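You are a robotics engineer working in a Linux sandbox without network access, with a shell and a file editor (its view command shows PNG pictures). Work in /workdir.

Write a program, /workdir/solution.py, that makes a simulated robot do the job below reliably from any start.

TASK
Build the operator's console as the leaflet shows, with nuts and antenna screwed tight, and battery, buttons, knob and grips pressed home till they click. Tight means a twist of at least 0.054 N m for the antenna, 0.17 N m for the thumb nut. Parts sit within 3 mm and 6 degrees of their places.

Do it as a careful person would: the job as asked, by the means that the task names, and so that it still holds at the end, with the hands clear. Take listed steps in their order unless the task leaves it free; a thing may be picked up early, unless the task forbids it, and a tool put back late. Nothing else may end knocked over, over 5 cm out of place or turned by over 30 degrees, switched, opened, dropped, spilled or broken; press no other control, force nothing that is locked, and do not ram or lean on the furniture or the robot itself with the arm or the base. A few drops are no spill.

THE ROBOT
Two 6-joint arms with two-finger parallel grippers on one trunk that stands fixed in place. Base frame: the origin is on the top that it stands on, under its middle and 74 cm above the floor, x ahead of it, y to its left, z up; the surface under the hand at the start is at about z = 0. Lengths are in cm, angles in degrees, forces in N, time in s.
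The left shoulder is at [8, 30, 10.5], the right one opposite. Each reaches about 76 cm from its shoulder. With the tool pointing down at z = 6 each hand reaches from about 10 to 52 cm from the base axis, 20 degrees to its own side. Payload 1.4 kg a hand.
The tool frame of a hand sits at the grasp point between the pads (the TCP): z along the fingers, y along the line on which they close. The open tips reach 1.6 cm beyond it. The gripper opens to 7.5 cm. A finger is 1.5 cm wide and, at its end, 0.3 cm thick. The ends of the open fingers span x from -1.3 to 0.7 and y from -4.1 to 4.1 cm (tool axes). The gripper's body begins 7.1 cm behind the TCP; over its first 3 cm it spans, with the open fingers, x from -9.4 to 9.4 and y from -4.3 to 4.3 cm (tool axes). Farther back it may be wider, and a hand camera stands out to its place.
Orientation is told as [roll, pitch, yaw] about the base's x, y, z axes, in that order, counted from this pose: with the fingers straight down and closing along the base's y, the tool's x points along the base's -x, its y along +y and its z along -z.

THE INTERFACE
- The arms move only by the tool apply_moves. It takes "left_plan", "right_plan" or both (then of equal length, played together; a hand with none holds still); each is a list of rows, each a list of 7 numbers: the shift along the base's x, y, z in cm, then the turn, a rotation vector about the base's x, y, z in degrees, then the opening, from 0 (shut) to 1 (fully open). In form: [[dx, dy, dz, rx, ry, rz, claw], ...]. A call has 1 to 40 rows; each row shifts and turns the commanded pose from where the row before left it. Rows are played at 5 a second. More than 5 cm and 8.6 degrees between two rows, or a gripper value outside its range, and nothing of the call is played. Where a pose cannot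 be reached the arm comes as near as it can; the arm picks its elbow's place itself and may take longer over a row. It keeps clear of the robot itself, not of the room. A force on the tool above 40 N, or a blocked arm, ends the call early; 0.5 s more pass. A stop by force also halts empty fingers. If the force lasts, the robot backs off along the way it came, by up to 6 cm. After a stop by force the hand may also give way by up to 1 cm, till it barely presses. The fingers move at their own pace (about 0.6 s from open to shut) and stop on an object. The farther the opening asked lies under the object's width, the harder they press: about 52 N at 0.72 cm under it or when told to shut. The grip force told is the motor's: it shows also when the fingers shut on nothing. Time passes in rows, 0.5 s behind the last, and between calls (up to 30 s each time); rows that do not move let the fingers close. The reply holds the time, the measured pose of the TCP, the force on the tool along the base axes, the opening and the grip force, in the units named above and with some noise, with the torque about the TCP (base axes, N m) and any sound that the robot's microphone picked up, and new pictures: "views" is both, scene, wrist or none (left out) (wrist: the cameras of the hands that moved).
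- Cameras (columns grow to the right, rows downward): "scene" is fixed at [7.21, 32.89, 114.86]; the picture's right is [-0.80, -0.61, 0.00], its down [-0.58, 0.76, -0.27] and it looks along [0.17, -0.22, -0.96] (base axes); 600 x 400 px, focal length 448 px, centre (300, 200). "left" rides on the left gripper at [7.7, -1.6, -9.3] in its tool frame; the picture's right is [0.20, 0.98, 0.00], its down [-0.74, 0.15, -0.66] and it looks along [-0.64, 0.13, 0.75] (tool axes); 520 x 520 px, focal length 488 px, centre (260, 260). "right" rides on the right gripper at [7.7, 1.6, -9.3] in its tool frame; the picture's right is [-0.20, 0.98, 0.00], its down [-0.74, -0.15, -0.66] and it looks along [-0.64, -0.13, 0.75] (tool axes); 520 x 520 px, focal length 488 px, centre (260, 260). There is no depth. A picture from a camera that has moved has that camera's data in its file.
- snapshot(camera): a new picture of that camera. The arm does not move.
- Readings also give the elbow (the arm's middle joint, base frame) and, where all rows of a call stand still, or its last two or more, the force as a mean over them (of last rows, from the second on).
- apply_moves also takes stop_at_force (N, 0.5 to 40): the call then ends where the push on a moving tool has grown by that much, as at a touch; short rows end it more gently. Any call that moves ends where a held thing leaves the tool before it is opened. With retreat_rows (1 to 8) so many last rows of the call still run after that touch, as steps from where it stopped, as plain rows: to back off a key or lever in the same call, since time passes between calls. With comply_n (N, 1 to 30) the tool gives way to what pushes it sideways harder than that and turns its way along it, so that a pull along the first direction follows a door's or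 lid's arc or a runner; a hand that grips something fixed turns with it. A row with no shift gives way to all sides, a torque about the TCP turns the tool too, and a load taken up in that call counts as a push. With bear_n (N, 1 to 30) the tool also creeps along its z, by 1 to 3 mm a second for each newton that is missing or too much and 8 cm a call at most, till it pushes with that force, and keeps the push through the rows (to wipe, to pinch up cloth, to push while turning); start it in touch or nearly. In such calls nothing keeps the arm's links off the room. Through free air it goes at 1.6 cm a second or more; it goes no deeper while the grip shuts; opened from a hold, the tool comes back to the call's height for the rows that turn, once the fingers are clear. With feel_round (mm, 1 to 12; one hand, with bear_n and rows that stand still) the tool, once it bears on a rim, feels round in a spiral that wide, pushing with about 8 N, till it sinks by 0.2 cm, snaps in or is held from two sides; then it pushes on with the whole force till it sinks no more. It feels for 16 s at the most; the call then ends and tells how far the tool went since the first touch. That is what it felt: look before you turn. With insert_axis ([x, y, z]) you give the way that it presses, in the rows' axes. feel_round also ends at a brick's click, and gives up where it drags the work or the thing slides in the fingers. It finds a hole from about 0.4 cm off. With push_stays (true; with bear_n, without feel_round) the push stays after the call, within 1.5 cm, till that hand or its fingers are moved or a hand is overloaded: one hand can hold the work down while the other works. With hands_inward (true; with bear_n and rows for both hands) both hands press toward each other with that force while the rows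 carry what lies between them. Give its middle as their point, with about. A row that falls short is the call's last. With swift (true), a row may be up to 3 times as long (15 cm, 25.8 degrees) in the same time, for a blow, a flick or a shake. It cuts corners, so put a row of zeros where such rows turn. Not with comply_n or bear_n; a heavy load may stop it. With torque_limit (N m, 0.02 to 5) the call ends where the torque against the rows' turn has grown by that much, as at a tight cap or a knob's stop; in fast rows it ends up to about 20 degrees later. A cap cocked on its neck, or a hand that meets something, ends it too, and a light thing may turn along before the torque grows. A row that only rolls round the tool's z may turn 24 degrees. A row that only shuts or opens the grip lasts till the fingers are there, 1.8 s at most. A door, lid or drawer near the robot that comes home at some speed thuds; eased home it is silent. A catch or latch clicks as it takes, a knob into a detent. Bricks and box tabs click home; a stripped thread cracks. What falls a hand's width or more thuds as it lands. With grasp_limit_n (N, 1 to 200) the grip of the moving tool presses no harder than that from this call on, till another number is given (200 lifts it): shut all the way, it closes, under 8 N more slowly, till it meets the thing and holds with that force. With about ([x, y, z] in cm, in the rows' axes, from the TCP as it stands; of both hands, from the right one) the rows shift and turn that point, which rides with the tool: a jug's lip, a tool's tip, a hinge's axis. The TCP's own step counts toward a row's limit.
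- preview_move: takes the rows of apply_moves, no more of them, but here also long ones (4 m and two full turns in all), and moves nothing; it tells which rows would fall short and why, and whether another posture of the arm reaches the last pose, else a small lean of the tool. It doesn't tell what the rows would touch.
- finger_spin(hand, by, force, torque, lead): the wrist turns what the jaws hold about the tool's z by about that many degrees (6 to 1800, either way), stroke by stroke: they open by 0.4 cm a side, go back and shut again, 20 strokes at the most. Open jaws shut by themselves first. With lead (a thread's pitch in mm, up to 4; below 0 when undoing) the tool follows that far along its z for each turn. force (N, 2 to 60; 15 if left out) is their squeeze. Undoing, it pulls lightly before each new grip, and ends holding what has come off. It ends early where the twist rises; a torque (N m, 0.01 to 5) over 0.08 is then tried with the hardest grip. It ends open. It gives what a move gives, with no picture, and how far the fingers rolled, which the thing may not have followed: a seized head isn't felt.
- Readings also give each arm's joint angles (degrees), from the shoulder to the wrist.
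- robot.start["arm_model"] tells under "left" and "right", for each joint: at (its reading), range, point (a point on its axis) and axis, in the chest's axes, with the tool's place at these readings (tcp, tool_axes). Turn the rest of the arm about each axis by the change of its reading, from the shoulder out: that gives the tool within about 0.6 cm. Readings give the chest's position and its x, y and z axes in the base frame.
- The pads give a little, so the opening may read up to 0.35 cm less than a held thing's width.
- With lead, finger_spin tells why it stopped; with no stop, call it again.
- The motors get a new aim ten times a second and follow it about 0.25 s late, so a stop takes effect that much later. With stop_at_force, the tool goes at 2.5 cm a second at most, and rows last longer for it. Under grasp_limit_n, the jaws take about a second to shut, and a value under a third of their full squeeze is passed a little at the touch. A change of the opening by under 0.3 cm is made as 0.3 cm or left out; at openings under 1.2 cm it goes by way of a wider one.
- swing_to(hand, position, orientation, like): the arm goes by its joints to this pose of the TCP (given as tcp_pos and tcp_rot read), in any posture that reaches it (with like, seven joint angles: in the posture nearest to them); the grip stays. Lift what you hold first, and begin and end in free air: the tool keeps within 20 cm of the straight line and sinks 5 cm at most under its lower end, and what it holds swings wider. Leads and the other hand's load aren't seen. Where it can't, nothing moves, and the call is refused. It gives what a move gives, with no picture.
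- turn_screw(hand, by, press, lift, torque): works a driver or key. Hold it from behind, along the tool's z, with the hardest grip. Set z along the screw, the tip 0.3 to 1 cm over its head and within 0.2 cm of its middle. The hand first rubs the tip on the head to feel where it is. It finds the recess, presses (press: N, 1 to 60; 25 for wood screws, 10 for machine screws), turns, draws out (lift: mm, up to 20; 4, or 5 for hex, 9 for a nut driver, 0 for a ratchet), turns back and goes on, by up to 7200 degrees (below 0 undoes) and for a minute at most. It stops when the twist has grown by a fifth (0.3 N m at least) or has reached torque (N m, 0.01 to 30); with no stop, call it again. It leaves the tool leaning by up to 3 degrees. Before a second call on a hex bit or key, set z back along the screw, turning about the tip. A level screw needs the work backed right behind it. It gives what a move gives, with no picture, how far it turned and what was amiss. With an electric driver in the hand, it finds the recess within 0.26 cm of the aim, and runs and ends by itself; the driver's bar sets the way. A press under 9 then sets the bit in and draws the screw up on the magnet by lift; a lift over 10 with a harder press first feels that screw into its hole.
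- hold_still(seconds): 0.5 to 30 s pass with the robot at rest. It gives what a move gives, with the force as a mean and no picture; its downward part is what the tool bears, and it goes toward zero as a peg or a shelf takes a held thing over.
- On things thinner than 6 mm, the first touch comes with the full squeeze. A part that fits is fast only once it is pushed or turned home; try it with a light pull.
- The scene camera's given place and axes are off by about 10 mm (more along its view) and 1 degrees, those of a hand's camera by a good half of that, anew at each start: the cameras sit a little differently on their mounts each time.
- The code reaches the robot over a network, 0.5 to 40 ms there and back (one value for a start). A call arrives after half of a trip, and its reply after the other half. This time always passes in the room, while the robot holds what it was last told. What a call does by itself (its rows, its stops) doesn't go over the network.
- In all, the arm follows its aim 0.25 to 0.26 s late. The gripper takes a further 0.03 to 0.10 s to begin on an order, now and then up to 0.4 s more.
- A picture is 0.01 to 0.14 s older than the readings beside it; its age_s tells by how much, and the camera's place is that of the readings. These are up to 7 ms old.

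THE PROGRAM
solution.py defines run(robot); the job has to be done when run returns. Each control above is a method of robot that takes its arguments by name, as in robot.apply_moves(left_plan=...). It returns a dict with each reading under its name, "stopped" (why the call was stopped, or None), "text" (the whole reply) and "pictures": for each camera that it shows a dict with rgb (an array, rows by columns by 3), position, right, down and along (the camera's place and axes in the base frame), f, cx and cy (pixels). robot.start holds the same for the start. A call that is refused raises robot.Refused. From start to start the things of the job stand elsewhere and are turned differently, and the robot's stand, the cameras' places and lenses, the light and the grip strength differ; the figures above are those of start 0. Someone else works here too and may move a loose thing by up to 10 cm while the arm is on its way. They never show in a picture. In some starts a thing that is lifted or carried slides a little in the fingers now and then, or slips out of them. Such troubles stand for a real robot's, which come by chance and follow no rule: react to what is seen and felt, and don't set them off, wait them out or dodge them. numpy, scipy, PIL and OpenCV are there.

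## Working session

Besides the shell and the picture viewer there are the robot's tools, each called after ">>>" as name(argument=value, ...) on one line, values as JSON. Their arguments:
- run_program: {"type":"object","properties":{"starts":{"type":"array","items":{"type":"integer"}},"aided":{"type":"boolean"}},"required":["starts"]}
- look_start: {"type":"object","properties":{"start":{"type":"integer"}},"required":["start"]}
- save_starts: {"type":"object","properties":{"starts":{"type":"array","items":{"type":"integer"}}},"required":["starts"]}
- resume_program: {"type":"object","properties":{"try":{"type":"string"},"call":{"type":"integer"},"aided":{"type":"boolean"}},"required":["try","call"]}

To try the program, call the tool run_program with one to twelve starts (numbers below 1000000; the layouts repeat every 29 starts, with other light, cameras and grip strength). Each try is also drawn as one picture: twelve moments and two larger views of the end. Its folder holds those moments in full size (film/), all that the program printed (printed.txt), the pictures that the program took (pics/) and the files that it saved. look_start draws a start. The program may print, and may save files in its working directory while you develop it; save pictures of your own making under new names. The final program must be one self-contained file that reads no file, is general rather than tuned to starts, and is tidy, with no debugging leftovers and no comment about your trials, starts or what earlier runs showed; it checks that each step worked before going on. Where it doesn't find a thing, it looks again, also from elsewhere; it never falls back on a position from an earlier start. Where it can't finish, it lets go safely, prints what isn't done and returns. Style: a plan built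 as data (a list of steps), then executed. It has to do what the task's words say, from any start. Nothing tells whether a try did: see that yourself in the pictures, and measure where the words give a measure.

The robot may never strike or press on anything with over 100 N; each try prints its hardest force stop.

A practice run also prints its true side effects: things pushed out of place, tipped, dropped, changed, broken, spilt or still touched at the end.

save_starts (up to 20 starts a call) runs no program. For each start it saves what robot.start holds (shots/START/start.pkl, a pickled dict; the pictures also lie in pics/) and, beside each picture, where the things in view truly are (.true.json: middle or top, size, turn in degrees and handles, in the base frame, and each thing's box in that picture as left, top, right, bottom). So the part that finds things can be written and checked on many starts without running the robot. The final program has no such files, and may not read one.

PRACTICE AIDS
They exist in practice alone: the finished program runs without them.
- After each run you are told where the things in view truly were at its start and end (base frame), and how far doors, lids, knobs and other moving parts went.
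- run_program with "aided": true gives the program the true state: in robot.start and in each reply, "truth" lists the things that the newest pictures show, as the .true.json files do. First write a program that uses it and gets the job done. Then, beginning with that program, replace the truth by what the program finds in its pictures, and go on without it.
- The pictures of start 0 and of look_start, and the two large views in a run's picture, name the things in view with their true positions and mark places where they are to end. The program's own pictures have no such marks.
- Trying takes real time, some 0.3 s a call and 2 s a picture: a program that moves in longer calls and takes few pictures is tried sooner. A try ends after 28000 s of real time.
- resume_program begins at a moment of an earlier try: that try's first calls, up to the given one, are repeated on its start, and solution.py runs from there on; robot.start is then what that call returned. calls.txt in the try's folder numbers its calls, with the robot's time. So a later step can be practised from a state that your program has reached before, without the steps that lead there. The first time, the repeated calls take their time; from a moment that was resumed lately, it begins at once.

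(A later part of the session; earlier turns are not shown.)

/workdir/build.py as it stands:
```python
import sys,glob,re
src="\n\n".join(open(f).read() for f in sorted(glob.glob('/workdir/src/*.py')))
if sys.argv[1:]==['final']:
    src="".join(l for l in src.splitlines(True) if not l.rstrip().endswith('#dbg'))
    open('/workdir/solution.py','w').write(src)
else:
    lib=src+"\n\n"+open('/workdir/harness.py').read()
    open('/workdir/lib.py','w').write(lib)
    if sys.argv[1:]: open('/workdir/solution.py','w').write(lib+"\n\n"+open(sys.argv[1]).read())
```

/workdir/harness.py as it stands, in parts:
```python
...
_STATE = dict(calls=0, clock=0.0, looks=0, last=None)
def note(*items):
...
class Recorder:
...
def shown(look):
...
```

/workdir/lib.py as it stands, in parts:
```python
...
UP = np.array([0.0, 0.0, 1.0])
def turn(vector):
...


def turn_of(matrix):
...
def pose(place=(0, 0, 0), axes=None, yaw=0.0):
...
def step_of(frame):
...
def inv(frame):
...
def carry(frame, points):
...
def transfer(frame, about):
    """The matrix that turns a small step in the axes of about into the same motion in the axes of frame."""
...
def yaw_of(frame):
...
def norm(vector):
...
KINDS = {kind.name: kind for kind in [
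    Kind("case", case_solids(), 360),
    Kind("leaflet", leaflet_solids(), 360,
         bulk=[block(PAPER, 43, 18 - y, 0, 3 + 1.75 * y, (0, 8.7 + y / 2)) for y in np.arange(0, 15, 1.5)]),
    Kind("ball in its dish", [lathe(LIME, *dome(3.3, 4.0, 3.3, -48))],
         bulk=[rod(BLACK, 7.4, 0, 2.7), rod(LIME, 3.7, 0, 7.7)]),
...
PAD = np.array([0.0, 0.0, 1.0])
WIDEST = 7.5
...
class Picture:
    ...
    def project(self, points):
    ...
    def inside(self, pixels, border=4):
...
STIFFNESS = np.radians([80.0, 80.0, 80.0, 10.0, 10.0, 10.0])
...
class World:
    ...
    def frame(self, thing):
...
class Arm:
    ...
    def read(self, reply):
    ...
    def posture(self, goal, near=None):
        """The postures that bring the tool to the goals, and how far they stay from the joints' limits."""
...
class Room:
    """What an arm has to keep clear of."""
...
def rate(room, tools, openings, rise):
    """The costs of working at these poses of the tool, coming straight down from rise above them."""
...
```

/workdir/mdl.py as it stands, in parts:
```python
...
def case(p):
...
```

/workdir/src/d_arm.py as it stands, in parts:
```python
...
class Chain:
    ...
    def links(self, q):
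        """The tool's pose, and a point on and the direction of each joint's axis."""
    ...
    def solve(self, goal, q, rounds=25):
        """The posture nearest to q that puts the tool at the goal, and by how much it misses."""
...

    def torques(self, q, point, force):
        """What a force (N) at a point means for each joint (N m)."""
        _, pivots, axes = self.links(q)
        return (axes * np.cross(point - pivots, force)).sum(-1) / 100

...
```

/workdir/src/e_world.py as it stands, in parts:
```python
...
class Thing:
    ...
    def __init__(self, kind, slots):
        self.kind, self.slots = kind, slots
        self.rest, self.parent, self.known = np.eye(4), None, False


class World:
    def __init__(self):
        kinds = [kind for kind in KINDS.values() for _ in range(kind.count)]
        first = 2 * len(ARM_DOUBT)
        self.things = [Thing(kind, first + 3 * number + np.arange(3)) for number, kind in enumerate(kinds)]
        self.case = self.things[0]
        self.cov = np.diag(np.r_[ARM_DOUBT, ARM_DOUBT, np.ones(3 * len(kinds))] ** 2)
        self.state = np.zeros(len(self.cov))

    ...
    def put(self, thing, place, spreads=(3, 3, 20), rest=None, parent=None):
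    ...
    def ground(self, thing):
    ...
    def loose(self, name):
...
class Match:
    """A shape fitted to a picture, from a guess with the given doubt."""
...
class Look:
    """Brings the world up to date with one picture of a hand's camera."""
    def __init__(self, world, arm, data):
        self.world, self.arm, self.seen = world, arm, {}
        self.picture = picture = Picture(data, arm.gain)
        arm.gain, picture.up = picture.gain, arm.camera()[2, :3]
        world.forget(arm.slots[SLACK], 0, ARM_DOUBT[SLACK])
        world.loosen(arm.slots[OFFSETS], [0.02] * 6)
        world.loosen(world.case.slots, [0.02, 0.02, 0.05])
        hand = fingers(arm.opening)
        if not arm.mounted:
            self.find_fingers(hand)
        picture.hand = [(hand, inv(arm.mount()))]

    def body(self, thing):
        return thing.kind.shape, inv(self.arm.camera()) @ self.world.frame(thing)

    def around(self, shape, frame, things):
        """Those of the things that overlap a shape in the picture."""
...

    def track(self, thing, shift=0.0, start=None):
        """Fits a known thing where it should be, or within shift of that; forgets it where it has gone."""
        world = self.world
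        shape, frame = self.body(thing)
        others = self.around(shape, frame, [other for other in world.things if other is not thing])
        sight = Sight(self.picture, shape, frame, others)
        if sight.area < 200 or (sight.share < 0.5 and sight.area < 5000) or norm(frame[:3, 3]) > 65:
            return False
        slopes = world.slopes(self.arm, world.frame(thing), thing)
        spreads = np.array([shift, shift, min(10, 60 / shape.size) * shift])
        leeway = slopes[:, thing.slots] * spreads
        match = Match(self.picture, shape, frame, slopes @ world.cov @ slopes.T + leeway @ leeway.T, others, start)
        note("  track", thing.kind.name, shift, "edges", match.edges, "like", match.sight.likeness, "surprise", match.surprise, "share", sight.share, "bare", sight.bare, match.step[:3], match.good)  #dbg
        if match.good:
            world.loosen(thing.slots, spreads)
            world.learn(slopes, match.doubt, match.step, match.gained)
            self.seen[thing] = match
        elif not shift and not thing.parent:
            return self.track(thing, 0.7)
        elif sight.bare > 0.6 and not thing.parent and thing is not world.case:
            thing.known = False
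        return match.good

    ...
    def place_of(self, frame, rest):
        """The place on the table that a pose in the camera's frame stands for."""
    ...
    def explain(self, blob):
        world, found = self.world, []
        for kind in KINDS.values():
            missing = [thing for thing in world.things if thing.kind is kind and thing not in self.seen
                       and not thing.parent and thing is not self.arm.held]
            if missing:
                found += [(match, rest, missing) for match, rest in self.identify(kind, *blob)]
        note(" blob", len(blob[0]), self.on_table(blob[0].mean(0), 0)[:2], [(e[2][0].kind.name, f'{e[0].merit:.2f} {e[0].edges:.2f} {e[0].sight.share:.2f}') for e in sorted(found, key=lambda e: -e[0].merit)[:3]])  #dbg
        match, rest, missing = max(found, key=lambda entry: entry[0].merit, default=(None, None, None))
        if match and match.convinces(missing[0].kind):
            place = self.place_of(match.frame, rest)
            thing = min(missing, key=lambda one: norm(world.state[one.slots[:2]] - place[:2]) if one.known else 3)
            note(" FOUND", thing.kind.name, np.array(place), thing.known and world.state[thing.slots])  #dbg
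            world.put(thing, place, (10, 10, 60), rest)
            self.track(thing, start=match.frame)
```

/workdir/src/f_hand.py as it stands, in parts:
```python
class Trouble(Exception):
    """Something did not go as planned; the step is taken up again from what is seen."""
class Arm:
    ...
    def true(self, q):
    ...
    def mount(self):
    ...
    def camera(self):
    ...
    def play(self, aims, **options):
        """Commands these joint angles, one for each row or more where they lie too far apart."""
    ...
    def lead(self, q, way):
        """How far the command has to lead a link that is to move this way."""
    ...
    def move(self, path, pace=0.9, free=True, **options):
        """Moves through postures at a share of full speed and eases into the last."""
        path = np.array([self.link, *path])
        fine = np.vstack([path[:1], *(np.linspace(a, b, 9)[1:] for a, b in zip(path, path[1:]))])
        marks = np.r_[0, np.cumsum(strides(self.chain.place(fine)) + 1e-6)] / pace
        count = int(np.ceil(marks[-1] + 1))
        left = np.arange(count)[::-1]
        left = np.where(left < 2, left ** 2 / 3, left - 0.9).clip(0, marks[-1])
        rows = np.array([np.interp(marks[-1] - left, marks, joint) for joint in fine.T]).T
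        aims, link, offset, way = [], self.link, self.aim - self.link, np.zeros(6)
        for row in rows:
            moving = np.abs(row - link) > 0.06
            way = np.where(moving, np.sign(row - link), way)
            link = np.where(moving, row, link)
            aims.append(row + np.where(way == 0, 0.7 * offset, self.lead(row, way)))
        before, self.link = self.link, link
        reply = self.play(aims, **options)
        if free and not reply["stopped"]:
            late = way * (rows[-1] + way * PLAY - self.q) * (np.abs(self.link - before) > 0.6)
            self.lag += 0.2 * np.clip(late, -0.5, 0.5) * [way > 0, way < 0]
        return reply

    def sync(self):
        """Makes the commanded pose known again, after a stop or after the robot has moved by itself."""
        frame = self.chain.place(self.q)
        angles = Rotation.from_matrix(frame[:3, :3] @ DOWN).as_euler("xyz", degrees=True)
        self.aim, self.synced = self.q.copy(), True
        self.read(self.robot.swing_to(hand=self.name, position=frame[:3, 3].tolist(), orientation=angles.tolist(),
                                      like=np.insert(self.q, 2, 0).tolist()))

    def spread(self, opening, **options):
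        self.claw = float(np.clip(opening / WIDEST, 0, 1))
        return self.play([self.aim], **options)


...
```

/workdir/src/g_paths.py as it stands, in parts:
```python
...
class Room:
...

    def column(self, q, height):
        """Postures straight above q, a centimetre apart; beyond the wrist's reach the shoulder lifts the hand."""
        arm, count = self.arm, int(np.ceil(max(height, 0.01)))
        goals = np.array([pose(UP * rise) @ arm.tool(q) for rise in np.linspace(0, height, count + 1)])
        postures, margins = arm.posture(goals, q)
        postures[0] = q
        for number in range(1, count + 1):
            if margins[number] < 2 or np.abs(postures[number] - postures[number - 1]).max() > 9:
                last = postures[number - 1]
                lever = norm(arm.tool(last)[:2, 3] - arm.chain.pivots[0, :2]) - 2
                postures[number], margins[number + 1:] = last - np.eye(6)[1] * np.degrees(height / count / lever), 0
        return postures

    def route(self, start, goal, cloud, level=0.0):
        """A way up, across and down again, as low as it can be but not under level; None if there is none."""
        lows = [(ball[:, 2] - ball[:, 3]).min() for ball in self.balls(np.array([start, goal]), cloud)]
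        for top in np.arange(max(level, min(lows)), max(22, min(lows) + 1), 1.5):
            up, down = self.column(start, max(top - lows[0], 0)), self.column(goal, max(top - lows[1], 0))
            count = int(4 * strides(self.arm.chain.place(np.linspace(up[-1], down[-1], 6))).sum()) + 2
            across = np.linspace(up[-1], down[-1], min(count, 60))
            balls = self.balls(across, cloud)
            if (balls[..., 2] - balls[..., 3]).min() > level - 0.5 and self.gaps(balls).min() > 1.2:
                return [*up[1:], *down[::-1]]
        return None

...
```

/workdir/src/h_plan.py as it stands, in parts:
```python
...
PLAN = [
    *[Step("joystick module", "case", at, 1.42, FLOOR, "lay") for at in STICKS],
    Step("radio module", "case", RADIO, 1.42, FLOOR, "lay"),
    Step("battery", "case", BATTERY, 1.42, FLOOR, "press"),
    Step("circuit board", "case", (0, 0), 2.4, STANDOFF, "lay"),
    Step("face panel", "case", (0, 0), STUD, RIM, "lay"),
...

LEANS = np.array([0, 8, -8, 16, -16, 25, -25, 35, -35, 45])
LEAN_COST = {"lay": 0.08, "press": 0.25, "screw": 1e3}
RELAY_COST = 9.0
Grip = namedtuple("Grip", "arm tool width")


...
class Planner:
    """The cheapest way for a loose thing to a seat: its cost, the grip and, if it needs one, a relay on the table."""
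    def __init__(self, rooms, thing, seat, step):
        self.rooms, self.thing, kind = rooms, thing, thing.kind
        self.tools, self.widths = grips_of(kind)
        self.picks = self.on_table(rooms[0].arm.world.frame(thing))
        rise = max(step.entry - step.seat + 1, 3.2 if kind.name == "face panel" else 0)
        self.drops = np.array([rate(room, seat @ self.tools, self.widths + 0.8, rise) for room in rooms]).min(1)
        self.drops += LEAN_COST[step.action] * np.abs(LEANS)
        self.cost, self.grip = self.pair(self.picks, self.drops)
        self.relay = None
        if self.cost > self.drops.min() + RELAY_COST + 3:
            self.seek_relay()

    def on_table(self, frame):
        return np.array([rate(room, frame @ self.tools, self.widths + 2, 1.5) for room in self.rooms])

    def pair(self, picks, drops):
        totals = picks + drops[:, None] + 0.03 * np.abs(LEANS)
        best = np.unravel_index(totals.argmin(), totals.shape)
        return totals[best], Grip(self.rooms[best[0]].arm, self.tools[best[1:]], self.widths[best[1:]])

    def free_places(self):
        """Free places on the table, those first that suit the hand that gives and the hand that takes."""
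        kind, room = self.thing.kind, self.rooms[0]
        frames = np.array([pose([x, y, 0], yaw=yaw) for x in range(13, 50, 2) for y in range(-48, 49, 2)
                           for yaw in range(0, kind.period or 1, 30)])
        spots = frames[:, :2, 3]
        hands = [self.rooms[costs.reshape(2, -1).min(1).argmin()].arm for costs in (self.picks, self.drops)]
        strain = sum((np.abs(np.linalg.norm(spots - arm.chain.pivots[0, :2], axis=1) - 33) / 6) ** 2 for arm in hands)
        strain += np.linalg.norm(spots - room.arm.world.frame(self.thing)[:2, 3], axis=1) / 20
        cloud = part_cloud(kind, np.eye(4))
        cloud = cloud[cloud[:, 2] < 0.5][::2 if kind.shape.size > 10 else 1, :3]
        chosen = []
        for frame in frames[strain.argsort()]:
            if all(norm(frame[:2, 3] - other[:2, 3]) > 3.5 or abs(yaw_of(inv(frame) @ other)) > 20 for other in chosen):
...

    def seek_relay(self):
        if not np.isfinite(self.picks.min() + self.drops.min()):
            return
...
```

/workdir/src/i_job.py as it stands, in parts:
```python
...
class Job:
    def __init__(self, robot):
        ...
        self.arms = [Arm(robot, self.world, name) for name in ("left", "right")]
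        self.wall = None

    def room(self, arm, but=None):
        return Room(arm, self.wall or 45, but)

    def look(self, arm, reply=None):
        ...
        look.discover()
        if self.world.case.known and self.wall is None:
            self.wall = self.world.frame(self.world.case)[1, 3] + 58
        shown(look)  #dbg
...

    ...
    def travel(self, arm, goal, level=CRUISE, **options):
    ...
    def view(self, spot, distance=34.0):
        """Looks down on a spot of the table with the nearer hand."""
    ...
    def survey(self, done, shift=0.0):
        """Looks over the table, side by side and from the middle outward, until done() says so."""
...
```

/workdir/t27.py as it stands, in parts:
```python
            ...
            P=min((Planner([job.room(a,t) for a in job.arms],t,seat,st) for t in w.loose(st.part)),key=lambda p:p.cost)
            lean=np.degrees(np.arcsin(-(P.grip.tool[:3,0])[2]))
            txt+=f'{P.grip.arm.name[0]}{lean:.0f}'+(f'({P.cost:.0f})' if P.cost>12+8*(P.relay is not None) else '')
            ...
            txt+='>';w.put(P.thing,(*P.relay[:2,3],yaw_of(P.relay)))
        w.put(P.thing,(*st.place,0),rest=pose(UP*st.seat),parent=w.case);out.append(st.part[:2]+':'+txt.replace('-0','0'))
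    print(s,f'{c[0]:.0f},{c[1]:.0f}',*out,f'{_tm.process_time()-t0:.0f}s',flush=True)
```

```bash
cd /workdir && export OMP_NUM_THREADS=1 && python - <<'E'
p='src/g_paths.py';s=open(p).read()
i=s.index('    def column(');j=s.index('    def route(')
s=s[:i]+'''    def column(self, q, height):
        """Postures straight above q, a centimetre apart; where the wrist is at its end the tool tips over."""
        arm, count = self.arm, int(np.ceil(max(height, 0.01)))
        goals = np.array([pose(UP * rise) @ arm.tool(q) for rise in np.linspace(0, height, count + 1)])
        postures, margins = arm.posture(goals, q)
        postures[0] = q
        for number in range(1, count + 1):
            if margins[number] < 2 or np.abs(postures[number] - postures[number - 1]).max() > 9:
                postures[number], margins[number + 1:] = postures[number - 1], 0
                slopes = arm.chain.motions(postures[number], PAD)[:3, :3]
                postures[number, :3] += np.linalg.solve(slopes @ slopes.T + 3e-4 * np.eye(3), slopes[:, 2] * height / count)
        return postures

'''+s[j:]
open(p,'w').write(s)
p='src/d_arm.py';s=open(p).read()
s=s.replace('''    def torques(self''','''    def motions(self, q, point):
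        """How a degree of each joint shifts a point of the tool and turns the tool."""
        tool, pivots, axes = self.links(q)
        return np.c_[np.radians(np.cross(axes, carry(tool, point) - pivots)), axes]

    def torques(self''')
open(p,'w').write(s)
p='src/h_plan.py';s=open(p).read()
s=s.replace("35, -35, 45])","35, -35, 45, -45])")
open(p,'w').write(s)
s=open('t27.py').read()
s=s.replace("out.append(st.part[:2]+':'+txt.replace('-0','0'))","txt=txt.replace('-0','0');out+=[st.part[:4]+':'+txt]*('(' in txt or '>' in txt or st.part[0]=='f')")
open('t27.py','w').write(s)
E
python build.py; cd scratch; python ../t27.py $(seq 0 2 28) > a.txt & python ../t27.py $(seq 1 2 27) > b.txt; wait; sort -n a.txt b.txt
```

```text
0 31,8 face:l0 yell:l-35>l0 blue:l25(26)>l0 8s
1 29,-13 joys:r-25(13) face:l16 thum:l0>r0 gree:r-16(12) dust:r-35(22) ball:l-45>r0 7s
2 31,-13 face:l16 6s
3 33,-14 joys:l0>r0 batt:l-35>r0 face:l25(13) ball:l0>r0 6s
4 30,-3 radi:l0(inf) face:l8 6s
5 30,18 face:l0 ante:r-16>l0 gree:r0>l0 7s
6 31,9 radi:l16(18) face:l16>l0 thum:l-35>r0 gree:r-16(13) ball:r-35(13) 7s
7 32,-13 batt:r16>r0 face:l25(13) 6s
8 31,-2 face:l8 6s
9 34,3 joys:l-8(15) batt:r-8>l0 circ:r0>l0 face:l0 thum:r-35>r0 yell:l-16(16) 7s
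10 32,8 joys:r-8(12) face:l0 yell:l16(18) 6s
11 27,4 joys:l-35>l0 joys:?l0(inf) radi:r16(14) face:l0 thum:r0>l0 thum:l-8>r0 blue:r-45>l0 stop:?l0(inf) dust:r-45>r0 ball:?l0(inf) 11s
12 40,59 joys:r0>l8(13) joys:l-35>l0 radi:l16(14) batt:l0(30)>l25(23) circ:r0>l8 face:l8 thum:l-8(25022)>l-25(25009) ante:r0>l0 ball:l-45>l0 5s
13 31,2 joys:l25(23) face:l0 6s
14 31,18 circ:r-8>l0 face:l25(12) ante:r0>l0 gree:r0>l0 7s
15 31,14 joys:l-35>l0 batt:l8(12) face:l8 gree:r0>l0 dust:r0>l0 6s
16 31,17 circ:l-35>l0 face:l0 ante:r0>l0 yell:l16(20) 8s
17 33,-14 face:l25(13) thum:l0>r0 dust:l-45>r0 6s
18 29,17 face:l25(13) thum:r-8>l0 gree:r0>l0 7s
19 32,-13 joys:l0>r0 batt:r8(13) face:l25(13) 6s
20 32,17 circ:l25(13) face:l0 ante:r0>l0 blue:r0>l0 whit:?l8(16) dial:?l8(12) 7s
21 32,-3 face:l8 thum:l-16>r0 6s
22 29,-3 batt:l-35>l0 face:l0 thum:r-45>r0 9s
23 28,17 circ:r-16>l0 face:l0 thum:l0(inf) whit:?l0(inf) stop:?l0(inf) dial:?l0(inf) 6s
24 32,9 joys:l0(inf) face:l0 gree:l-25(14) 5s
25 31,3 radi:r-8(12) face:l16 gree:r-45>l0 7s
26 31,8 batt:l-35>l0 face:l16>l0 7s
27 34,16 batt:l-16>l0 face:l0 6s
28 32,19 face:l-8 thum:l0(inf) ante:r0>l0 6s
```

```bash
cd /workdir/scratch && export OMP_NUM_THREADS=1 && python - <<'E'
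s=open('../t27.py').read()
s=s.replace("            lean=np.degrees","""            if not np.isfinite(P.cost) and txt!='?':
                F=w.frame(P.thing);print(s,st.part,F[:2,3],'picks',P.picks.min(),'drops',P.drops.min(),[(t.kind.name[:6],w.state[t.slots[:2]].round()) for t in w.things if t.known and not t.parent and norm(w.state[t.slots[:2]]-F[:2,3])<13])
                for tilt in(0,10,-10,18,-18):
                    T=F@pose(UP*abs(tilt)*.03)@P.tools@pose(PAD,turn([tilt,0,0]))@pose(-PAD)
                    print('  tilt',tilt,[rate(room,T,P.widths+1.6,1.5).min().round(1) for room in P.rooms])
            lean=np.degrees""")
open('../t29.py','w').write(s)
E
python ../t29.py 4 23 24 28
```

```text
4 radio module [52.6  6.9] picks inf drops 5.245400679438799 [('leafle', array([54., -3.])), ('radio ', array([53.,  7.]))]
  tilt 0 [np.float64(inf), np.float64(inf)]
  tilt 10 [np.float64(inf), np.float64(inf)]
  tilt -10 [np.float64(12.1), np.float64(11.8)]
  tilt 18 [np.float64(inf), np.float64(inf)]
  tilt -18 [np.float64(10.7), np.float64(9.8)]
4 30,-3 radi:l0(inf) face:l8 6s
23 thumb nut [19.8 26.1] picks inf drops 3.7371907239633826 [('case', array([28., 17.])), ('thumb ', array([20., 26.]))]
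  tilt 0 [np.float64(inf), np.float64(inf)]
  tilt 10 [np.float64(inf), np.float64(inf)]
  tilt -10 [np.float64(inf), np.float64(inf)]
  tilt 18 [np.float64(inf), np.float64(inf)]
  tilt -18 [np.float64(inf), np.float64(inf)]
23 28,17 circ:r-16>l0 face:l0 thum:l0(inf) whit:?l0(inf) stop:?l0(inf) dial:?l0(inf) 8s
24 joystick module [15.1 26.5] picks inf drops 4.671576568767094 [('joysti', array([15., 26.])), ('dial k', array([26., 25.])), ('thumb ', array([16., 14.]))]
  tilt 0 [np.float64(inf), np.float64(inf)]
  tilt 10 [np.float64(3.6), np.float64(inf)]
  tilt -10 [np.float64(4.9), np.float64(inf)]
  tilt 18 [np.float64(1.8), np.float64(inf)]
  tilt -18 [np.float64(2.0), np.float64(inf)]
24 32,9 joys:l0(inf) face:l0 gree:l-25(14) 6s
28 thumb nut [14.9 25.7] picks inf drops 3.780818910320475 [('dust b', array([19., 17.])), ('thumb ', array([15., 26.]))]
  tilt 0 [np.float64(inf), np.float64(inf)]
  tilt 10 [np.float64(1.4), np.float64(inf)]
  tilt -10 [np.float64(1.3), np.float64(inf)]
  tilt 18 [np.float64(1.5), np.float64(inf)]
  tilt -18 [np.float64(1.5), np.float64(inf)]
28 32,19 face:l-8 thum:l0(inf) ante:r0>l0 7s
```

```bash
cd /workdir && export OMP_NUM_THREADS=1 && python - <<'E'
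p='src/h_plan.py';s=open(p).read()
s=s.replace('Grip = namedtuple("Grip", "arm tool width")','Grip = namedtuple("Grip", "arm tool width")')
s=s.replace('''        self.picks = self.on_table(rooms[0].arm.world.frame(thing))
''','''        self.frame = rooms[0].arm.world.frame(thing)
        self.picks = self.on_table(self.frame, self.tools)
''')
s=s.replace('''        self.cost, self.grip = self.pair(self.picks, self.drops)
        self.relay = None
        if self.cost > self.drops.min() + RELAY_COST + 3:
            self.seek_relay()

    def on_table(self, frame):
        return np.array([rate(room, frame @ self.tools, self.widths + 2, 1.5) for room in self.rooms])

    def pair(self, picks, drops):
        totals = picks + drops[:, None] + 0.03 * np.abs(LEANS)
        best = np.unravel_index(totals.argmin(), totals.shape)
        return totals[best], Grip(self.rooms[best[0]].arm, self.tools[best[1:]], self.widths[best[1:]])
''','''        self.cost, self.grip = self.pair(self.picks, self.drops, self.tools)
        self.relay = None
        if self.cost > self.drops.min() + RELAY_COST + 3:
            self.seek_relay(*self.awkward_picks())

    def on_table(self, frame, tools):
        return np.array([rate(room, frame @ tools, self.widths + GAPE, 1.5) for room in self.rooms])

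    def awkward_picks(self):
        """Where the hand has no room to take a thing squarely, it tilts across its jaws."""
        choices = [(self.picks, self.tools)]
        for tilt in (9, -9, 16, -16) if self.picks.min() > 7 else ():
            tools = pose(UP * 0.025 * abs(tilt)) @ self.tools @ pose(PAD, turn([tilt, 0, 0])) @ pose(-PAD)
            choices.append((self.on_table(self.frame, tools) + 3 + 0.25 * abs(tilt), tools))
        return min(choices, key=lambda choice: (choice[0] + 0.05 * np.abs(LEANS)).min())

    def pair(self, picks, drops, tools):
        totals = picks + drops[:, None] + 0.03 * np.abs(LEANS)
        best = np.unravel_index(totals.argmin(), totals.shape)
        return totals[best], Grip(self.rooms[best[0]].arm, tools[best[1:]], self.widths[best[1:]])
''')
s=s.replace("def free_places(self):","def free_places(self, picks):").replace("for costs in (self.picks, self.drops)]","for costs in (picks, self.drops)]").replace("room.arm.world.frame(self.thing)[:2, 3]","self.frame[:2, 3]")
i=s.index('    def seek_relay')
s=s[:i]+'''    def seek_relay(self, picks, tools):
        least = picks.min() + self.drops.min() + RELAY_COST
        for count, frame in zip(range(60 if np.isfinite(least) else 0), self.free_places(picks)):
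            there = self.on_table(frame, self.tools)
            first, grip = self.pair(picks, there.min(1), tools)
            cost = first + self.pair(there, self.drops, self.tools)[0] + RELAY_COST - 4
            if cost < self.cost:
                self.cost, self.grip, self.relay = cost, grip, frame
            if self.cost < least + 0.3 * count:
                return
'''
s=s.replace("RELAY_COST = 9.0\n","RELAY_COST = 9.0\nGAPE, LET_GO = 1.8, 0.8\n").replace("self.widths + 0.8","self.widths + LET_GO")
open(p,'w').write(s)

p='src/f_hand.py';s=open(p).read()
i=s.index('        aims, link, offset, way = []');j=s.index('    def sync(self)')
s=s[:i]+'''        return self.follow(rows, free, **options)

    def follow(self, rows, free=True, extra=0.0, **options):
        """Plays one posture a row. Joints that are to stay are left to their friction."""
        aims, link, turned, offset, way = [], self.link, self.link, self.aim - self.link, np.zeros(6)
        for row in rows:
            moving = np.abs(row - link) > 0.06
            turned = np.where(moving & (np.sign(row - link) != way), link, turned)
            way, link = np.where(moving, np.sign(row - link), way), np.where(moving, row, link)
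            aims.append(row + np.where(way == 0, 0.7 * offset, self.lead(row, way)))
        self.link = turned
        reply = self.play(np.array(aims) + extra, **options)
        late = way * (link - self.link) * (np.abs(link - turned) > 0.45)
        note("    late", late, "way", way.astype(int))  #dbg
        if free and not reply["stopped"]:
            self.lag += 0.2 * np.clip(late, -0.5, 0.5) * [way > 0, way < 0]
        return reply

    def height(self, point, q=None):
        return carry(self.tool(q), point)[2]

    def lowered(self, q, point, height):
        """The posture in which the shoulder alone has brought a point of the tool to this height."""
        q = q.copy()
        for _ in range(4):
            q[1] += np.clip((height - self.height(point, q)) / self.chain.motions(q, point)[1, 2], -8, 8)
        return q

    def miss(self, goal, point, lever):
        """By how much, across and in yaw at the end of a lever, lowering the shoulder would miss the goal."""
        tool = self.tool(self.lowered(self.link, point, carry(goal, point)[2]))
        yaw = turn_of(goal[:3, :3] @ tool[:3, :3].T)[2]
        return np.r_[(carry(goal, point) - carry(tool, point))[:2], np.radians(yaw) * lever]

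    def trim(self, goal, point, lever, tolerance):
        """Takes out a small miss with the wrist. A joint cannot creep, so for a short step it backs off first."""
        joints = [3, 4, 5] if lever else [3, 4]
        for _ in range(6):
            miss = self.miss(goal, point, lever)
            note("   trim", miss * 10)  #dbg
            if norm(miss) < tolerance:
                return
            motions = self.chain.motions(self.true(self.link), point)
            motions -= motions[:, 2:3] * motions[1] / motions[1, 2]
            effects = (motions[joints][:, [0, 1, 5]] * [1, 1, np.radians(lever)]).T
            step = np.zeros(6)
            step[joints] = np.linalg.lstsq(effects, miss, rcond=0.03)[0].clip(-3, 3)
            sizes = np.abs(step[joints]) * np.linalg.norm(effects, axis=0)
            step[joints] *= sizes >= min(0.55 * tolerance, sizes.max())
            run = np.sign(step) * np.maximum(np.abs(step), 0.8)
            self.follow([self.link + step - share * run for share in (1, 1, 0.5, 0.15, 0)])

    def sink(self, point, height, free=True, **options):
        landing = self.lowered(self.link, point, height)
        count = int(abs(self.height(point) - height) / 0.3) + 2
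        return self.follow(np.linspace(self.link, landing, count + 1)[1:], free, **options)

    def push(self, q, point, force):
        """Goes down to a posture, bearing on a point of the tool with a growing force. Returns the reply."""
        posture = self.true(q)
        load = self.chain.torques(posture, carry(self.chain.place(posture), point), -force * UP) / STIFFNESS
        rows = np.linspace(self.link, q, int(abs(self.height(point) - self.height(point, q)) / 0.35) + 3)[1:]
        shares = np.r_[np.zeros(len(rows)), np.linspace(0, 1, int(force / 5) + 2)[1:]]
        return self.follow([*rows, *[q] * (len(shares) - len(rows))], False, shares[:, None] * load)

    def relax(self, **options):
        return self.play(np.linspace(self.aim, self.q, 4)[1:], **options)

'''+s[j:]
s=s.replace('''        return self.play([self.aim], **options)''','''        return self.play([self.aim], **options)''')
open(p,'w').write(s)

p='src/e_world.py';s=open(p).read()
s=s.replace('''        picture.hand = [(hand, inv(arm.mount()))]
''','''        picture.hand = [(hand, inv(arm.mount()))]
        if arm.held:
            self.holding = self.follow_held()
            picture.hand.append((arm.held.kind.shape, arm.hold))
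''')
s=s.replace("self.world, self.arm, self.seen = world, arm, {}","self.world, self.arm, self.seen, self.holding = world, arm, {}, False")
s=s.replace('''    def track(self, thing,''','''    def follow_held(self):
        """Checks that the part is still in the fingers, and takes note where it has slid in them."""
        arm = self.arm
        shape = arm.held.kind.shape
        others = self.around(shape, arm.hold, self.world.things)
        about = transfer(arm.grip(), pose(PAD))
        for scale in (1, 4):
            doubt = about @ np.diag((scale * np.array([0.03, 0.02, 0.08, 0.3, 2.0, 0.3])) ** 2) @ about.T
            match = Match(self.picture, shape, arm.hold, doubt, others)
            corners = [self.picture.project(carry(frame, shape.corners)) for frame in (arm.hold, match.frame)]
            drift = np.linalg.norm(corners[0] - corners[1], axis=1)[self.picture.inside(corners[0])].mean()
            note("  held", scale, "edges", match.edges, "like", match.sight.likeness, "surprise", match.surprise, "drift", drift, match.step)  #dbg
            if match.good:
                arm.hold = match.frame if drift > 1.2 else arm.hold
                return True
        return False

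    def track(self, thing,''')
s=s.replace('''        if sight.area < 200 or (sight.share < 0.5 and sight.area < 5000) or norm(frame[:3, 3]) > 65:
            return False''','''        least = 0 if thing.parent and shape.size > 8 else 0.3 if shift else 0.5
        if sight.area < 200 or (sight.share < least and sight.area < 5000) or norm(frame[:3, 3]) > 65:
            return False''')
s=s.replace("        self.rest, self.parent, self.known = np.eye(4), None, False","        self.rest, self.parent, self.step, self.known = np.eye(4), None, None, False")
s=s.replace("        self.case = self.things[0]\n","        self.case, self.hints = self.things[0], []\n")
s=s.replace('''            self.track(thing, start=match.frame)
''','''            self.track(thing, start=match.frame)
        elif match and match.merit > 0.15:
            world.hints.append((match.merit, missing[0].kind.name, self.place_of(match.frame, rest)))
''')
open(p,'w').write(s)

p='src/i_job.py';s=open(p).read()
s=s.replace('''        self.wall = None

    def room(self, arm, but=None):
        return Room(arm, self.wall or 45, but)
''','''        self.wall = max(45, robot.start["left_tcp_pos"][1] + 8)

    def room(self, arm, but=None):
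        return Room(arm, self.wall, but)
''')
s=s.replace('''        if self.world.case.known and self.wall is None:
''','''        if self.world.case.known:
''')
s+='''
    def find(self, name):
        """The loose things of a kind; looks again, closer and from elsewhere, until there is one."""
        world = self.world
        for shift in (0, -5, 4):
            hints = sorted((hint for hint in world.hints if hint[1] == name), key=lambda hint: -hint[0])
            world.hints = [hint for hint in world.hints if hint[1] != name]
            for _, _, place in hints[:4]:
                if not world.loose(name):
                    self.view(place, 27)
            self.survey(lambda: world.loose(name), shift)
            if world.loose(name):
                return world.loose(name)
        raise Trouble(f"the {name} is nowhere to be seen")

    def base(self, step):
        """The thing that a step's part goes onto, and the part's place on it."""
        bases = [thing for thing in self.world.things if thing.kind.name == step.base and (thing.step or step.base == "case")]
        base = min(bases, key=lambda thing: norm(np.subtract(step.place, thing.step.place)) if thing.step else 0)
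        return base, np.subtract(step.place, base.step.place if base.step else 0)

    def seat(self, step):
        base, place = self.base(step)
        return self.world.ground(base) @ pose([*place, step.seat])

    def home_in(self, arm, target, point, gap, tolerance, lever=0.0):
        """Hovers gap above the pose target(), so that lowering the shoulder alone lands a point of the tool there."""
        look = None
        for _ in range(7):
            goal = target()
            height = carry(goal, point)[2] + gap
            miss = norm(arm.miss(goal, point, lever))
            astray = miss > 0.5 or not -0.2 < arm.height(point) - height < 0.4
            note("  home", miss * 10, "over", arm.height(point) - height + gap, "turn", turn_of(goal[:3, :3] @ arm.tool()[:3, :3].T))  #dbg
            if look and not astray and miss < 1.3 * tolerance:
                break
            if astray:
                hover = arm.lowered(arm.posture(goal, arm.link)[0], point, height)
                arm.move(self.room(arm).column(hover, arm.height(point) - height)[::-1], 0.3)
            if look:
                arm.trim(goal, point, lever, tolerance)
            look = self.look(arm)
            if arm.held and not look.holding:
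                raise Trouble("the part has moved in the fingers")
        return look

    def pick(self, thing, grip):
        arm, world, kind = grip.arm, self.world, thing.kind
        before = world.frame(thing)
        arm.claw = (grip.width + GAPE) / WIDEST
        above = self.room(arm).column(arm.posture(before @ grip.tool)[0], 6.5)[-1]
        look = self.look(arm, self.travel(arm, above, views="wrist"))
        if thing not in look.seen or norm((world.frame(thing) - before)[:2, 3]) > 1.5:
            raise Trouble(f"the {kind.name} is not where it was")

        def target():
            return world.frame(thing) @ grip.tool

        self.home_in(arm, target, PAD, 0.6, 0.08, 2.0 if kind.period else 0.0)
        self.look(arm, arm.sink(PAD, carry(target(), PAD)[2], views="wrist"))
        reply = arm.spread(0, grasp_limit_n=8 if kind.name == "dust boot" else 200, views="wrist")
        look = Look(world, arm, reply["pictures"][arm.name])
        if not look.track(thing, 0.15) or abs(arm.opening - grip.width) > 0.6:
            raise Trouble(f"the fingers have not taken the {kind.name} properly")
        arm.held, arm.hold, thing.known = thing, inv(arm.camera()) @ world.frame(thing), False
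        note("GRIP", kind.name, arm.name, "opening", arm.opening, "pad in part", carry(inv(arm.grip()), PAD), "off", step_of(inv(grip.tool) @ inv(arm.grip())))  #dbg
        shown(look)  #dbg

    def bring(self, arm, frame, rise):
        """Carries the held part to rise above a pose or one that is as good; returns the turn between the two."""
        kind, room = arm.held.kind, self.room(arm)
        turns = np.array([pose(yaw=yaw) for yaw in range(0, 360, kind.period or 10)])
        tools = frame @ turns @ inv(arm.grip())
        costs = rate(room, tools, arm.opening + LET_GO, min(rise, 2.5))
        if not np.isfinite(costs.min()):
            raise Trouble("the hand cannot get there with this grip")
        best = costs.argmin()
        look = self.look(arm, self.travel(arm, room.column(arm.posture(tools[best])[0], rise)[-1], 3, views="wrist"))
        if not look.holding:
            raise Trouble("the part has moved in the fingers")
        return turns[best]

    def let_go(self, arm, rise):
        """Opens the fingers, rises and looks at what was held."""
        arm.held = None
        arm.spread(arm.opening + LET_GO + 0.2, grasp_limit_n=200)
        return self.look(arm, arm.move(self.room(arm).column(arm.link, rise)[1:], 0.3, views="wrist"))

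    def set_down(self, arm, frame):
        thing = arm.held
        frame = frame @ self.bring(arm, frame, 2.5)
        point = arm.grip()[:3, 3]
        arm.move(self.room(arm).column(arm.posture(frame @ inv(arm.grip()), arm.link)[0], 2)[::-1], 0.2, False)
        arm.sink(point, -0.25, False)
        arm.relax()
        there = arm.tool() @ arm.grip()
        self.world.put(thing, [*there[:2, 3], yaw_of(there)], (0.3, 0.3, 3))
        self.let_go(arm, 5)

    def insert(self, arm, step):
        thing, world = arm.held, self.world
        depth = step.entry - step.seat
        lever = min(thing.kind.shape.size / 2.7, 11) if thing.kind.period else 0.0
        turned = self.bring(arm, self.seat(step), max(depth + 1.8, 4.6 if lever > 10 else 0))

        def target(height=step.entry):
            return self.seat(step) @ turned @ pose(UP * (height - step.seat)) @ inv(arm.grip())

        def offset():
            return step_of(inv(self.seat(step) @ turned) @ arm.tool() @ arm.grip())

        point = arm.grip()[:3, 3]
        for attempt in range(4):
            self.home_in(arm, target, point, 0.5, 0.04, lever)
            self.look(arm, arm.sink(point, step.entry - 0.45, False, views="wrist"))
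            note("SUNK", step.part, "below entry", step.entry - arm.height(point), offset())  #dbg
            if arm.height(point) < step.entry - 0.2:
                break
            arm.sink(point, step.entry + 0.5)
        for force in (10, 20, 31) if step.action == "press" else (3,):
            reply = arm.push(arm.posture(target(step.seat), arm.link)[0], point, force)
            note("PUSH", force, offset(), reply[arm.name + "_force"])  #dbg
            if "click" in reply["text"]:
                break
        self.look(arm, arm.relax(views="wrist"))
        note("RELAXED", offset())  #dbg
        if step.action == "screw":
            for _ in range(3):
                reply = arm.read(self.robot.finger_spin(hand=arm.name, by=1800, torque=0.2 if "nut" in step.part else 0.07, lead=1.0))
                note("SPUN", offset())  #dbg
                if reply["stopped"] or "rose" in reply["text"]:
                    break
            arm.sync()
        base, place = self.base(step)
        world.put(thing, [*place, yaw_of(turned)], (0.06, 0.06, 0.3 + 0.8 / max(lever, 1)), pose(UP * step.seat), base)
        thing.step = step
        look = self.let_go(arm, 3.5)
        note("DONE", step.part, thing in look.seen, world.state[thing.slots] - [*place, yaw_of(turned)])  #dbg

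    def install(self, step):
        for _ in range(5):
            try:
                plans = [Planner([self.room(arm, thing) for arm in self.arms], thing, self.seat(step), step)
                         for thing in self.find(step.part)]
                plan = min(plans, key=lambda one: one.cost)
                note("PLAN", step.part, plan.cost, plan.grip.arm.name, plan.frame[:2, 3], "lean", np.degrees(np.arcsin(-plan.grip.tool[2, :2])), None if plan.relay is None else plan.relay[:2, 3])  #dbg
                if not np.isfinite(plan.cost):
                    raise Trouble(f"no grip reaches the {step.part}")
                self.pick(plan.thing, plan.grip)
                if plan.relay is None:
                    return self.insert(plan.grip.arm, step)
                self.set_down(plan.grip.arm, plan.relay)
            except Trouble as trouble:
                note("TROUBLE", str(trouble))  #dbg
                if any(arm.held for arm in self.arms):
                    raise
        raise Trouble("no luck")
'''
open(p,'w').write(s)
s=open('harness.py').read()
s+='''
def checkpoint(job, index):
    robot = job.robot; job.robot = None
    for a in job.arms: a.robot = None; a.reply = None
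    class P(_pk.Pickler):
        def persistent_id(s, o):
            if isinstance(o, Kind): return ("kind", o.name)
            if isinstance(o, Step): return ("step", next(i for i, x in enumerate(PLAN) if x is o))
            if isinstance(o, type) and globals().get(o.__name__) is o: return ("class", o.__name__)
        def reducer_override(s, o):
            if type(o) in (Job, Arm, World, Thing, Chain): return object.__new__, (type(o),), o.__dict__
            return NotImplemented
    with open(f"ck{index:02d}.pkl", "wb") as f: P(f).dump((job, _STATE["calls"]))
    job.robot = robot
    for a in job.arms: a.robot = robot
    note("CHECKPOINT", index, "call", _STATE["calls"])
def restore(robot, path):
    class U(_pk.Unpickler):
        def persistent_load(s, k): return KINDS[k[1]] if k[0] == "kind" else PLAN[k[1]] if k[0] == "step" else globals()[k[1]]
    job, calls = U(open(path, "rb")).load()
    job.robot = Recorder(robot, calls)
    for a in job.arms: a.robot = job.robot
    return job
def tell(job, reply, names):
    for t in reply.get("truth") or []:
        if t["name"] in names: note("TRUTH", t["name"], np.array(t["centre"]), t.get("yaw"), t.get("tilt"))
'''
open('harness.py','w').write(s)
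E
cat > x_run.py <<'E'
RESUME=None;UPTO=19
def run(robot):
    import traceback
    if RESUME: job=restore(robot,f'/workdir/runs/{RESUME[0]}/ck{RESUME[1]:02d}.pkl');first=RESUME[1]
    else:
        job=Job(Recorder(robot));first=0
        for arm in job.arms: job.look(arm,robot.start)
        job.survey(lambda:all(t.known for t in job.world.things))
    try:
        for n in range(first,UPTO):
            checkpoint(job,n);job.install(PLAN[n])
        checkpoint(job,UPTO)
    except Exception as e:
        print('step',n,repr(e));note(traceback.format_exc())
    print('cpu',round(_tm.process_time()))
E
sed -i 's/UPTO=19/UPTO=6/' x_run.py; python build.py x_run.py; cd scratch; python ../t27.py 4 24 28; python ../fake.py x_run.py 0 | tail -3
```

```text
4 30,-3 radi:r25(33)>r0 face:l8 7s
24 32,9 joys:l-8(21)>l0 face:l0 gree:l-25(14) yell:?l8(12) 6s
28 32,19 face:l-8 thum:l0>l0 ante:r0>l0 9s
step 0 Trouble('no luck')
cpu 34
```

```bash
cd /workdir && wc -l src/*.py harness.py x_run.py build.py && cat x_run.py harness.py build.py
```

```text
  150 src/a_geom.py
  141 src/b_parts.py
  242 src/c_vision.py
   77 src/d_arm.py
  277 src/e_world.py
  178 src/f_hand.py
  137 src/g_paths.py
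  124 src/h_plan.py
  227 src/i_job.py
   66 harness.py
   15 x_run.py
    9 build.py
 1643 total
RESUME=None;UPTO=6
def run(robot):
    import traceback
    if RESUME: job=restore(robot,f'/workdir/runs/{RESUME[0]}/ck{RESUME[1]:02d}.pkl');first=RESUME[1]
    else:
        job=Job(Recorder(robot));first=0
        for arm in job.arms: job.look(arm,robot.start)
        job.survey(lambda:all(t.known for t in job.world.things))
    try:
        for n in range(first,UPTO):
            checkpoint(job,n);job.install(PLAN[n])
        checkpoint(job,UPTO)
    except Exception as e:
        print('step',n,repr(e));note(traceback.format_exc())
    print('cpu',round(_tm.process_time()))
# development only: logging around the real program
import pickle as _pk, time as _tm, os as _os
np.set_printoptions(precision=2, suppress=True, linewidth=220)
_LOG = None
_STATE = dict(calls=0, clock=0.0, looks=0, last=None)
def note(*items):
    global _LOG
    if _LOG is None: _LOG = open(_os.environ.get("NOTES", "notes.txt"), "w", buffering=1)
    print(f"[{_STATE['calls']} {_STATE['clock']:.0f}s]", *(f"{x:.2f}" if isinstance(x, (float, np.floating)) else x for x in items), file=_LOG)
def _pack(reply):
    d = {k: v for k, v in reply.items() if k != "pictures"}
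    d["pictures"] = {c: {**{a: b for a, b in p.items() if a != "rgb"}, "png": cv2.imencode(".png", p["rgb"][:, :, ::-1])[1]} for c, p in (reply.get("pictures") or {}).items()}
    return d
class Recorder:
    def __init__(s, robot, calls=0):
        s._r = robot; s.start = robot.start; s.Refused = robot.Refused; _STATE["calls"] = calls
        s._f = open("log.pkl", "wb"); _pk.dump(("start", {}, _pack(robot.start)), s._f)
    def __getattr__(s, name):
        if name.startswith("_"): raise AttributeError(name)
        def call(**k):
            reply = getattr(s._r, name)(**k)
            _STATE["calls"] += 1; _STATE["clock"] = reply.get("clock", _STATE["clock"])
            _pk.dump((name, k, _pack(reply)), s._f); s._f.flush()
            extra = [l for l in reply["text"].split("\n") if l and not l.startswith(("clock", "left", "right", "chest", "taken"))]
            if extra and name != "snapshot": note("TEXT", name, extra)
            return reply
        return call
def shown(look):
    P = look.picture; im = (255 * np.clip(P.smooth[:, :, ::-1] / 200, 0, 1) ** 0.7).astype(np.uint8)
    im = cv2.resize(im, None, fx=2, fy=2, interpolation=cv2.INTER_CUBIC)
    things = [t for t in look.world.things if t.known and P.frames(*look.body(t))]
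    hand = P.hand
    items = [(*look.body(t), look.around(*look.body(t), [o for o in things if o is not t]), (255, 0, 255) if t in look.seen else (0, 0, 255), hand) for t in things]
    items += [(*b, [], (0, 255, 0), [h for h in hand if h is not b]) for b in hand]
    for shape, frame, others, colour, P.hand in items:
        for px in Edges(P, shape, frame, others, most=500).pixels:
            x, y = np.round((px + .5) * 2 - .5).astype(int); im[y:y + 2, x:x + 2] = colour
    P.hand = hand
    _os.makedirs("looks", exist_ok=True); cv2.imwrite(f"looks/{_STATE['calls']:04d}.jpg", im, [1, 88])
    note("LOOK", look.arm.name, look.arm.tool()[:3, 3], "seen", [t.kind.name for t in look.seen])

def checkpoint(job, index):
    robot = job.robot; job.robot = None
    for a in job.arms: a.robot = None; a.reply = None
    class P(_pk.Pickler):
        def persistent_id(s, o):
            if isinstance(o, Kind): return ("kind", o.name)
            if isinstance(o, Step): return ("step", next(i for i, x in enumerate(PLAN) if x is o))
            if isinstance(o, type) and globals().get(o.__name__) is o: return ("class", o.__name__)
        def reducer_override(s, o):
            if type(o) in (Job, Arm, World, Thing, Chain): return object.__new__, (type(o),), o.__dict__
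            return NotImplemented
    with open(f"ck{index:02d}.pkl", "wb") as f: P(f).dump((job, _STATE["calls"]))
    job.robot = robot
    for a in job.arms: a.robot = robot
    note("CHECKPOINT", index, "call", _STATE["calls"])
def restore(robot, path):
    class U(_pk.Unpickler):
        def persistent_load(s, k): return KINDS[k[1]] if k[0] == "kind" else PLAN[k[1]] if k[0] == "step" else globals()[k[1]]
    job, calls = U(open(path, "rb")).load()
    job.robot = Recorder(robot, calls)
    for a in job.arms: a.robot = job.robot
    return job
def tell(job, reply, names):
    for t in reply.get("truth") or []:
        if t["name"] in names: note("TRUTH", t["name"], np.array(t["centre"]), t.get("yaw"), t.get("tilt"))
import sys,glob,re
src="\n\n".join(open(f).read() for f in sorted(glob.glob('/workdir/src/*.py')))
if sys.argv[1:]==['final']:
    src="".join(l for l in src.splitlines(True) if not l.rstrip().endswith('#dbg'))
    open('/workdir/solution.py','w').write(src)
else:
    lib=src+"\n\n"+open('/workdir/harness.py').read()
    open('/workdir/lib.py','w').write(lib)
    if sys.argv[1:]: open('/workdir/solution.py','w').write(lib+"\n\n"+open(sys.argv[1]).read())
```

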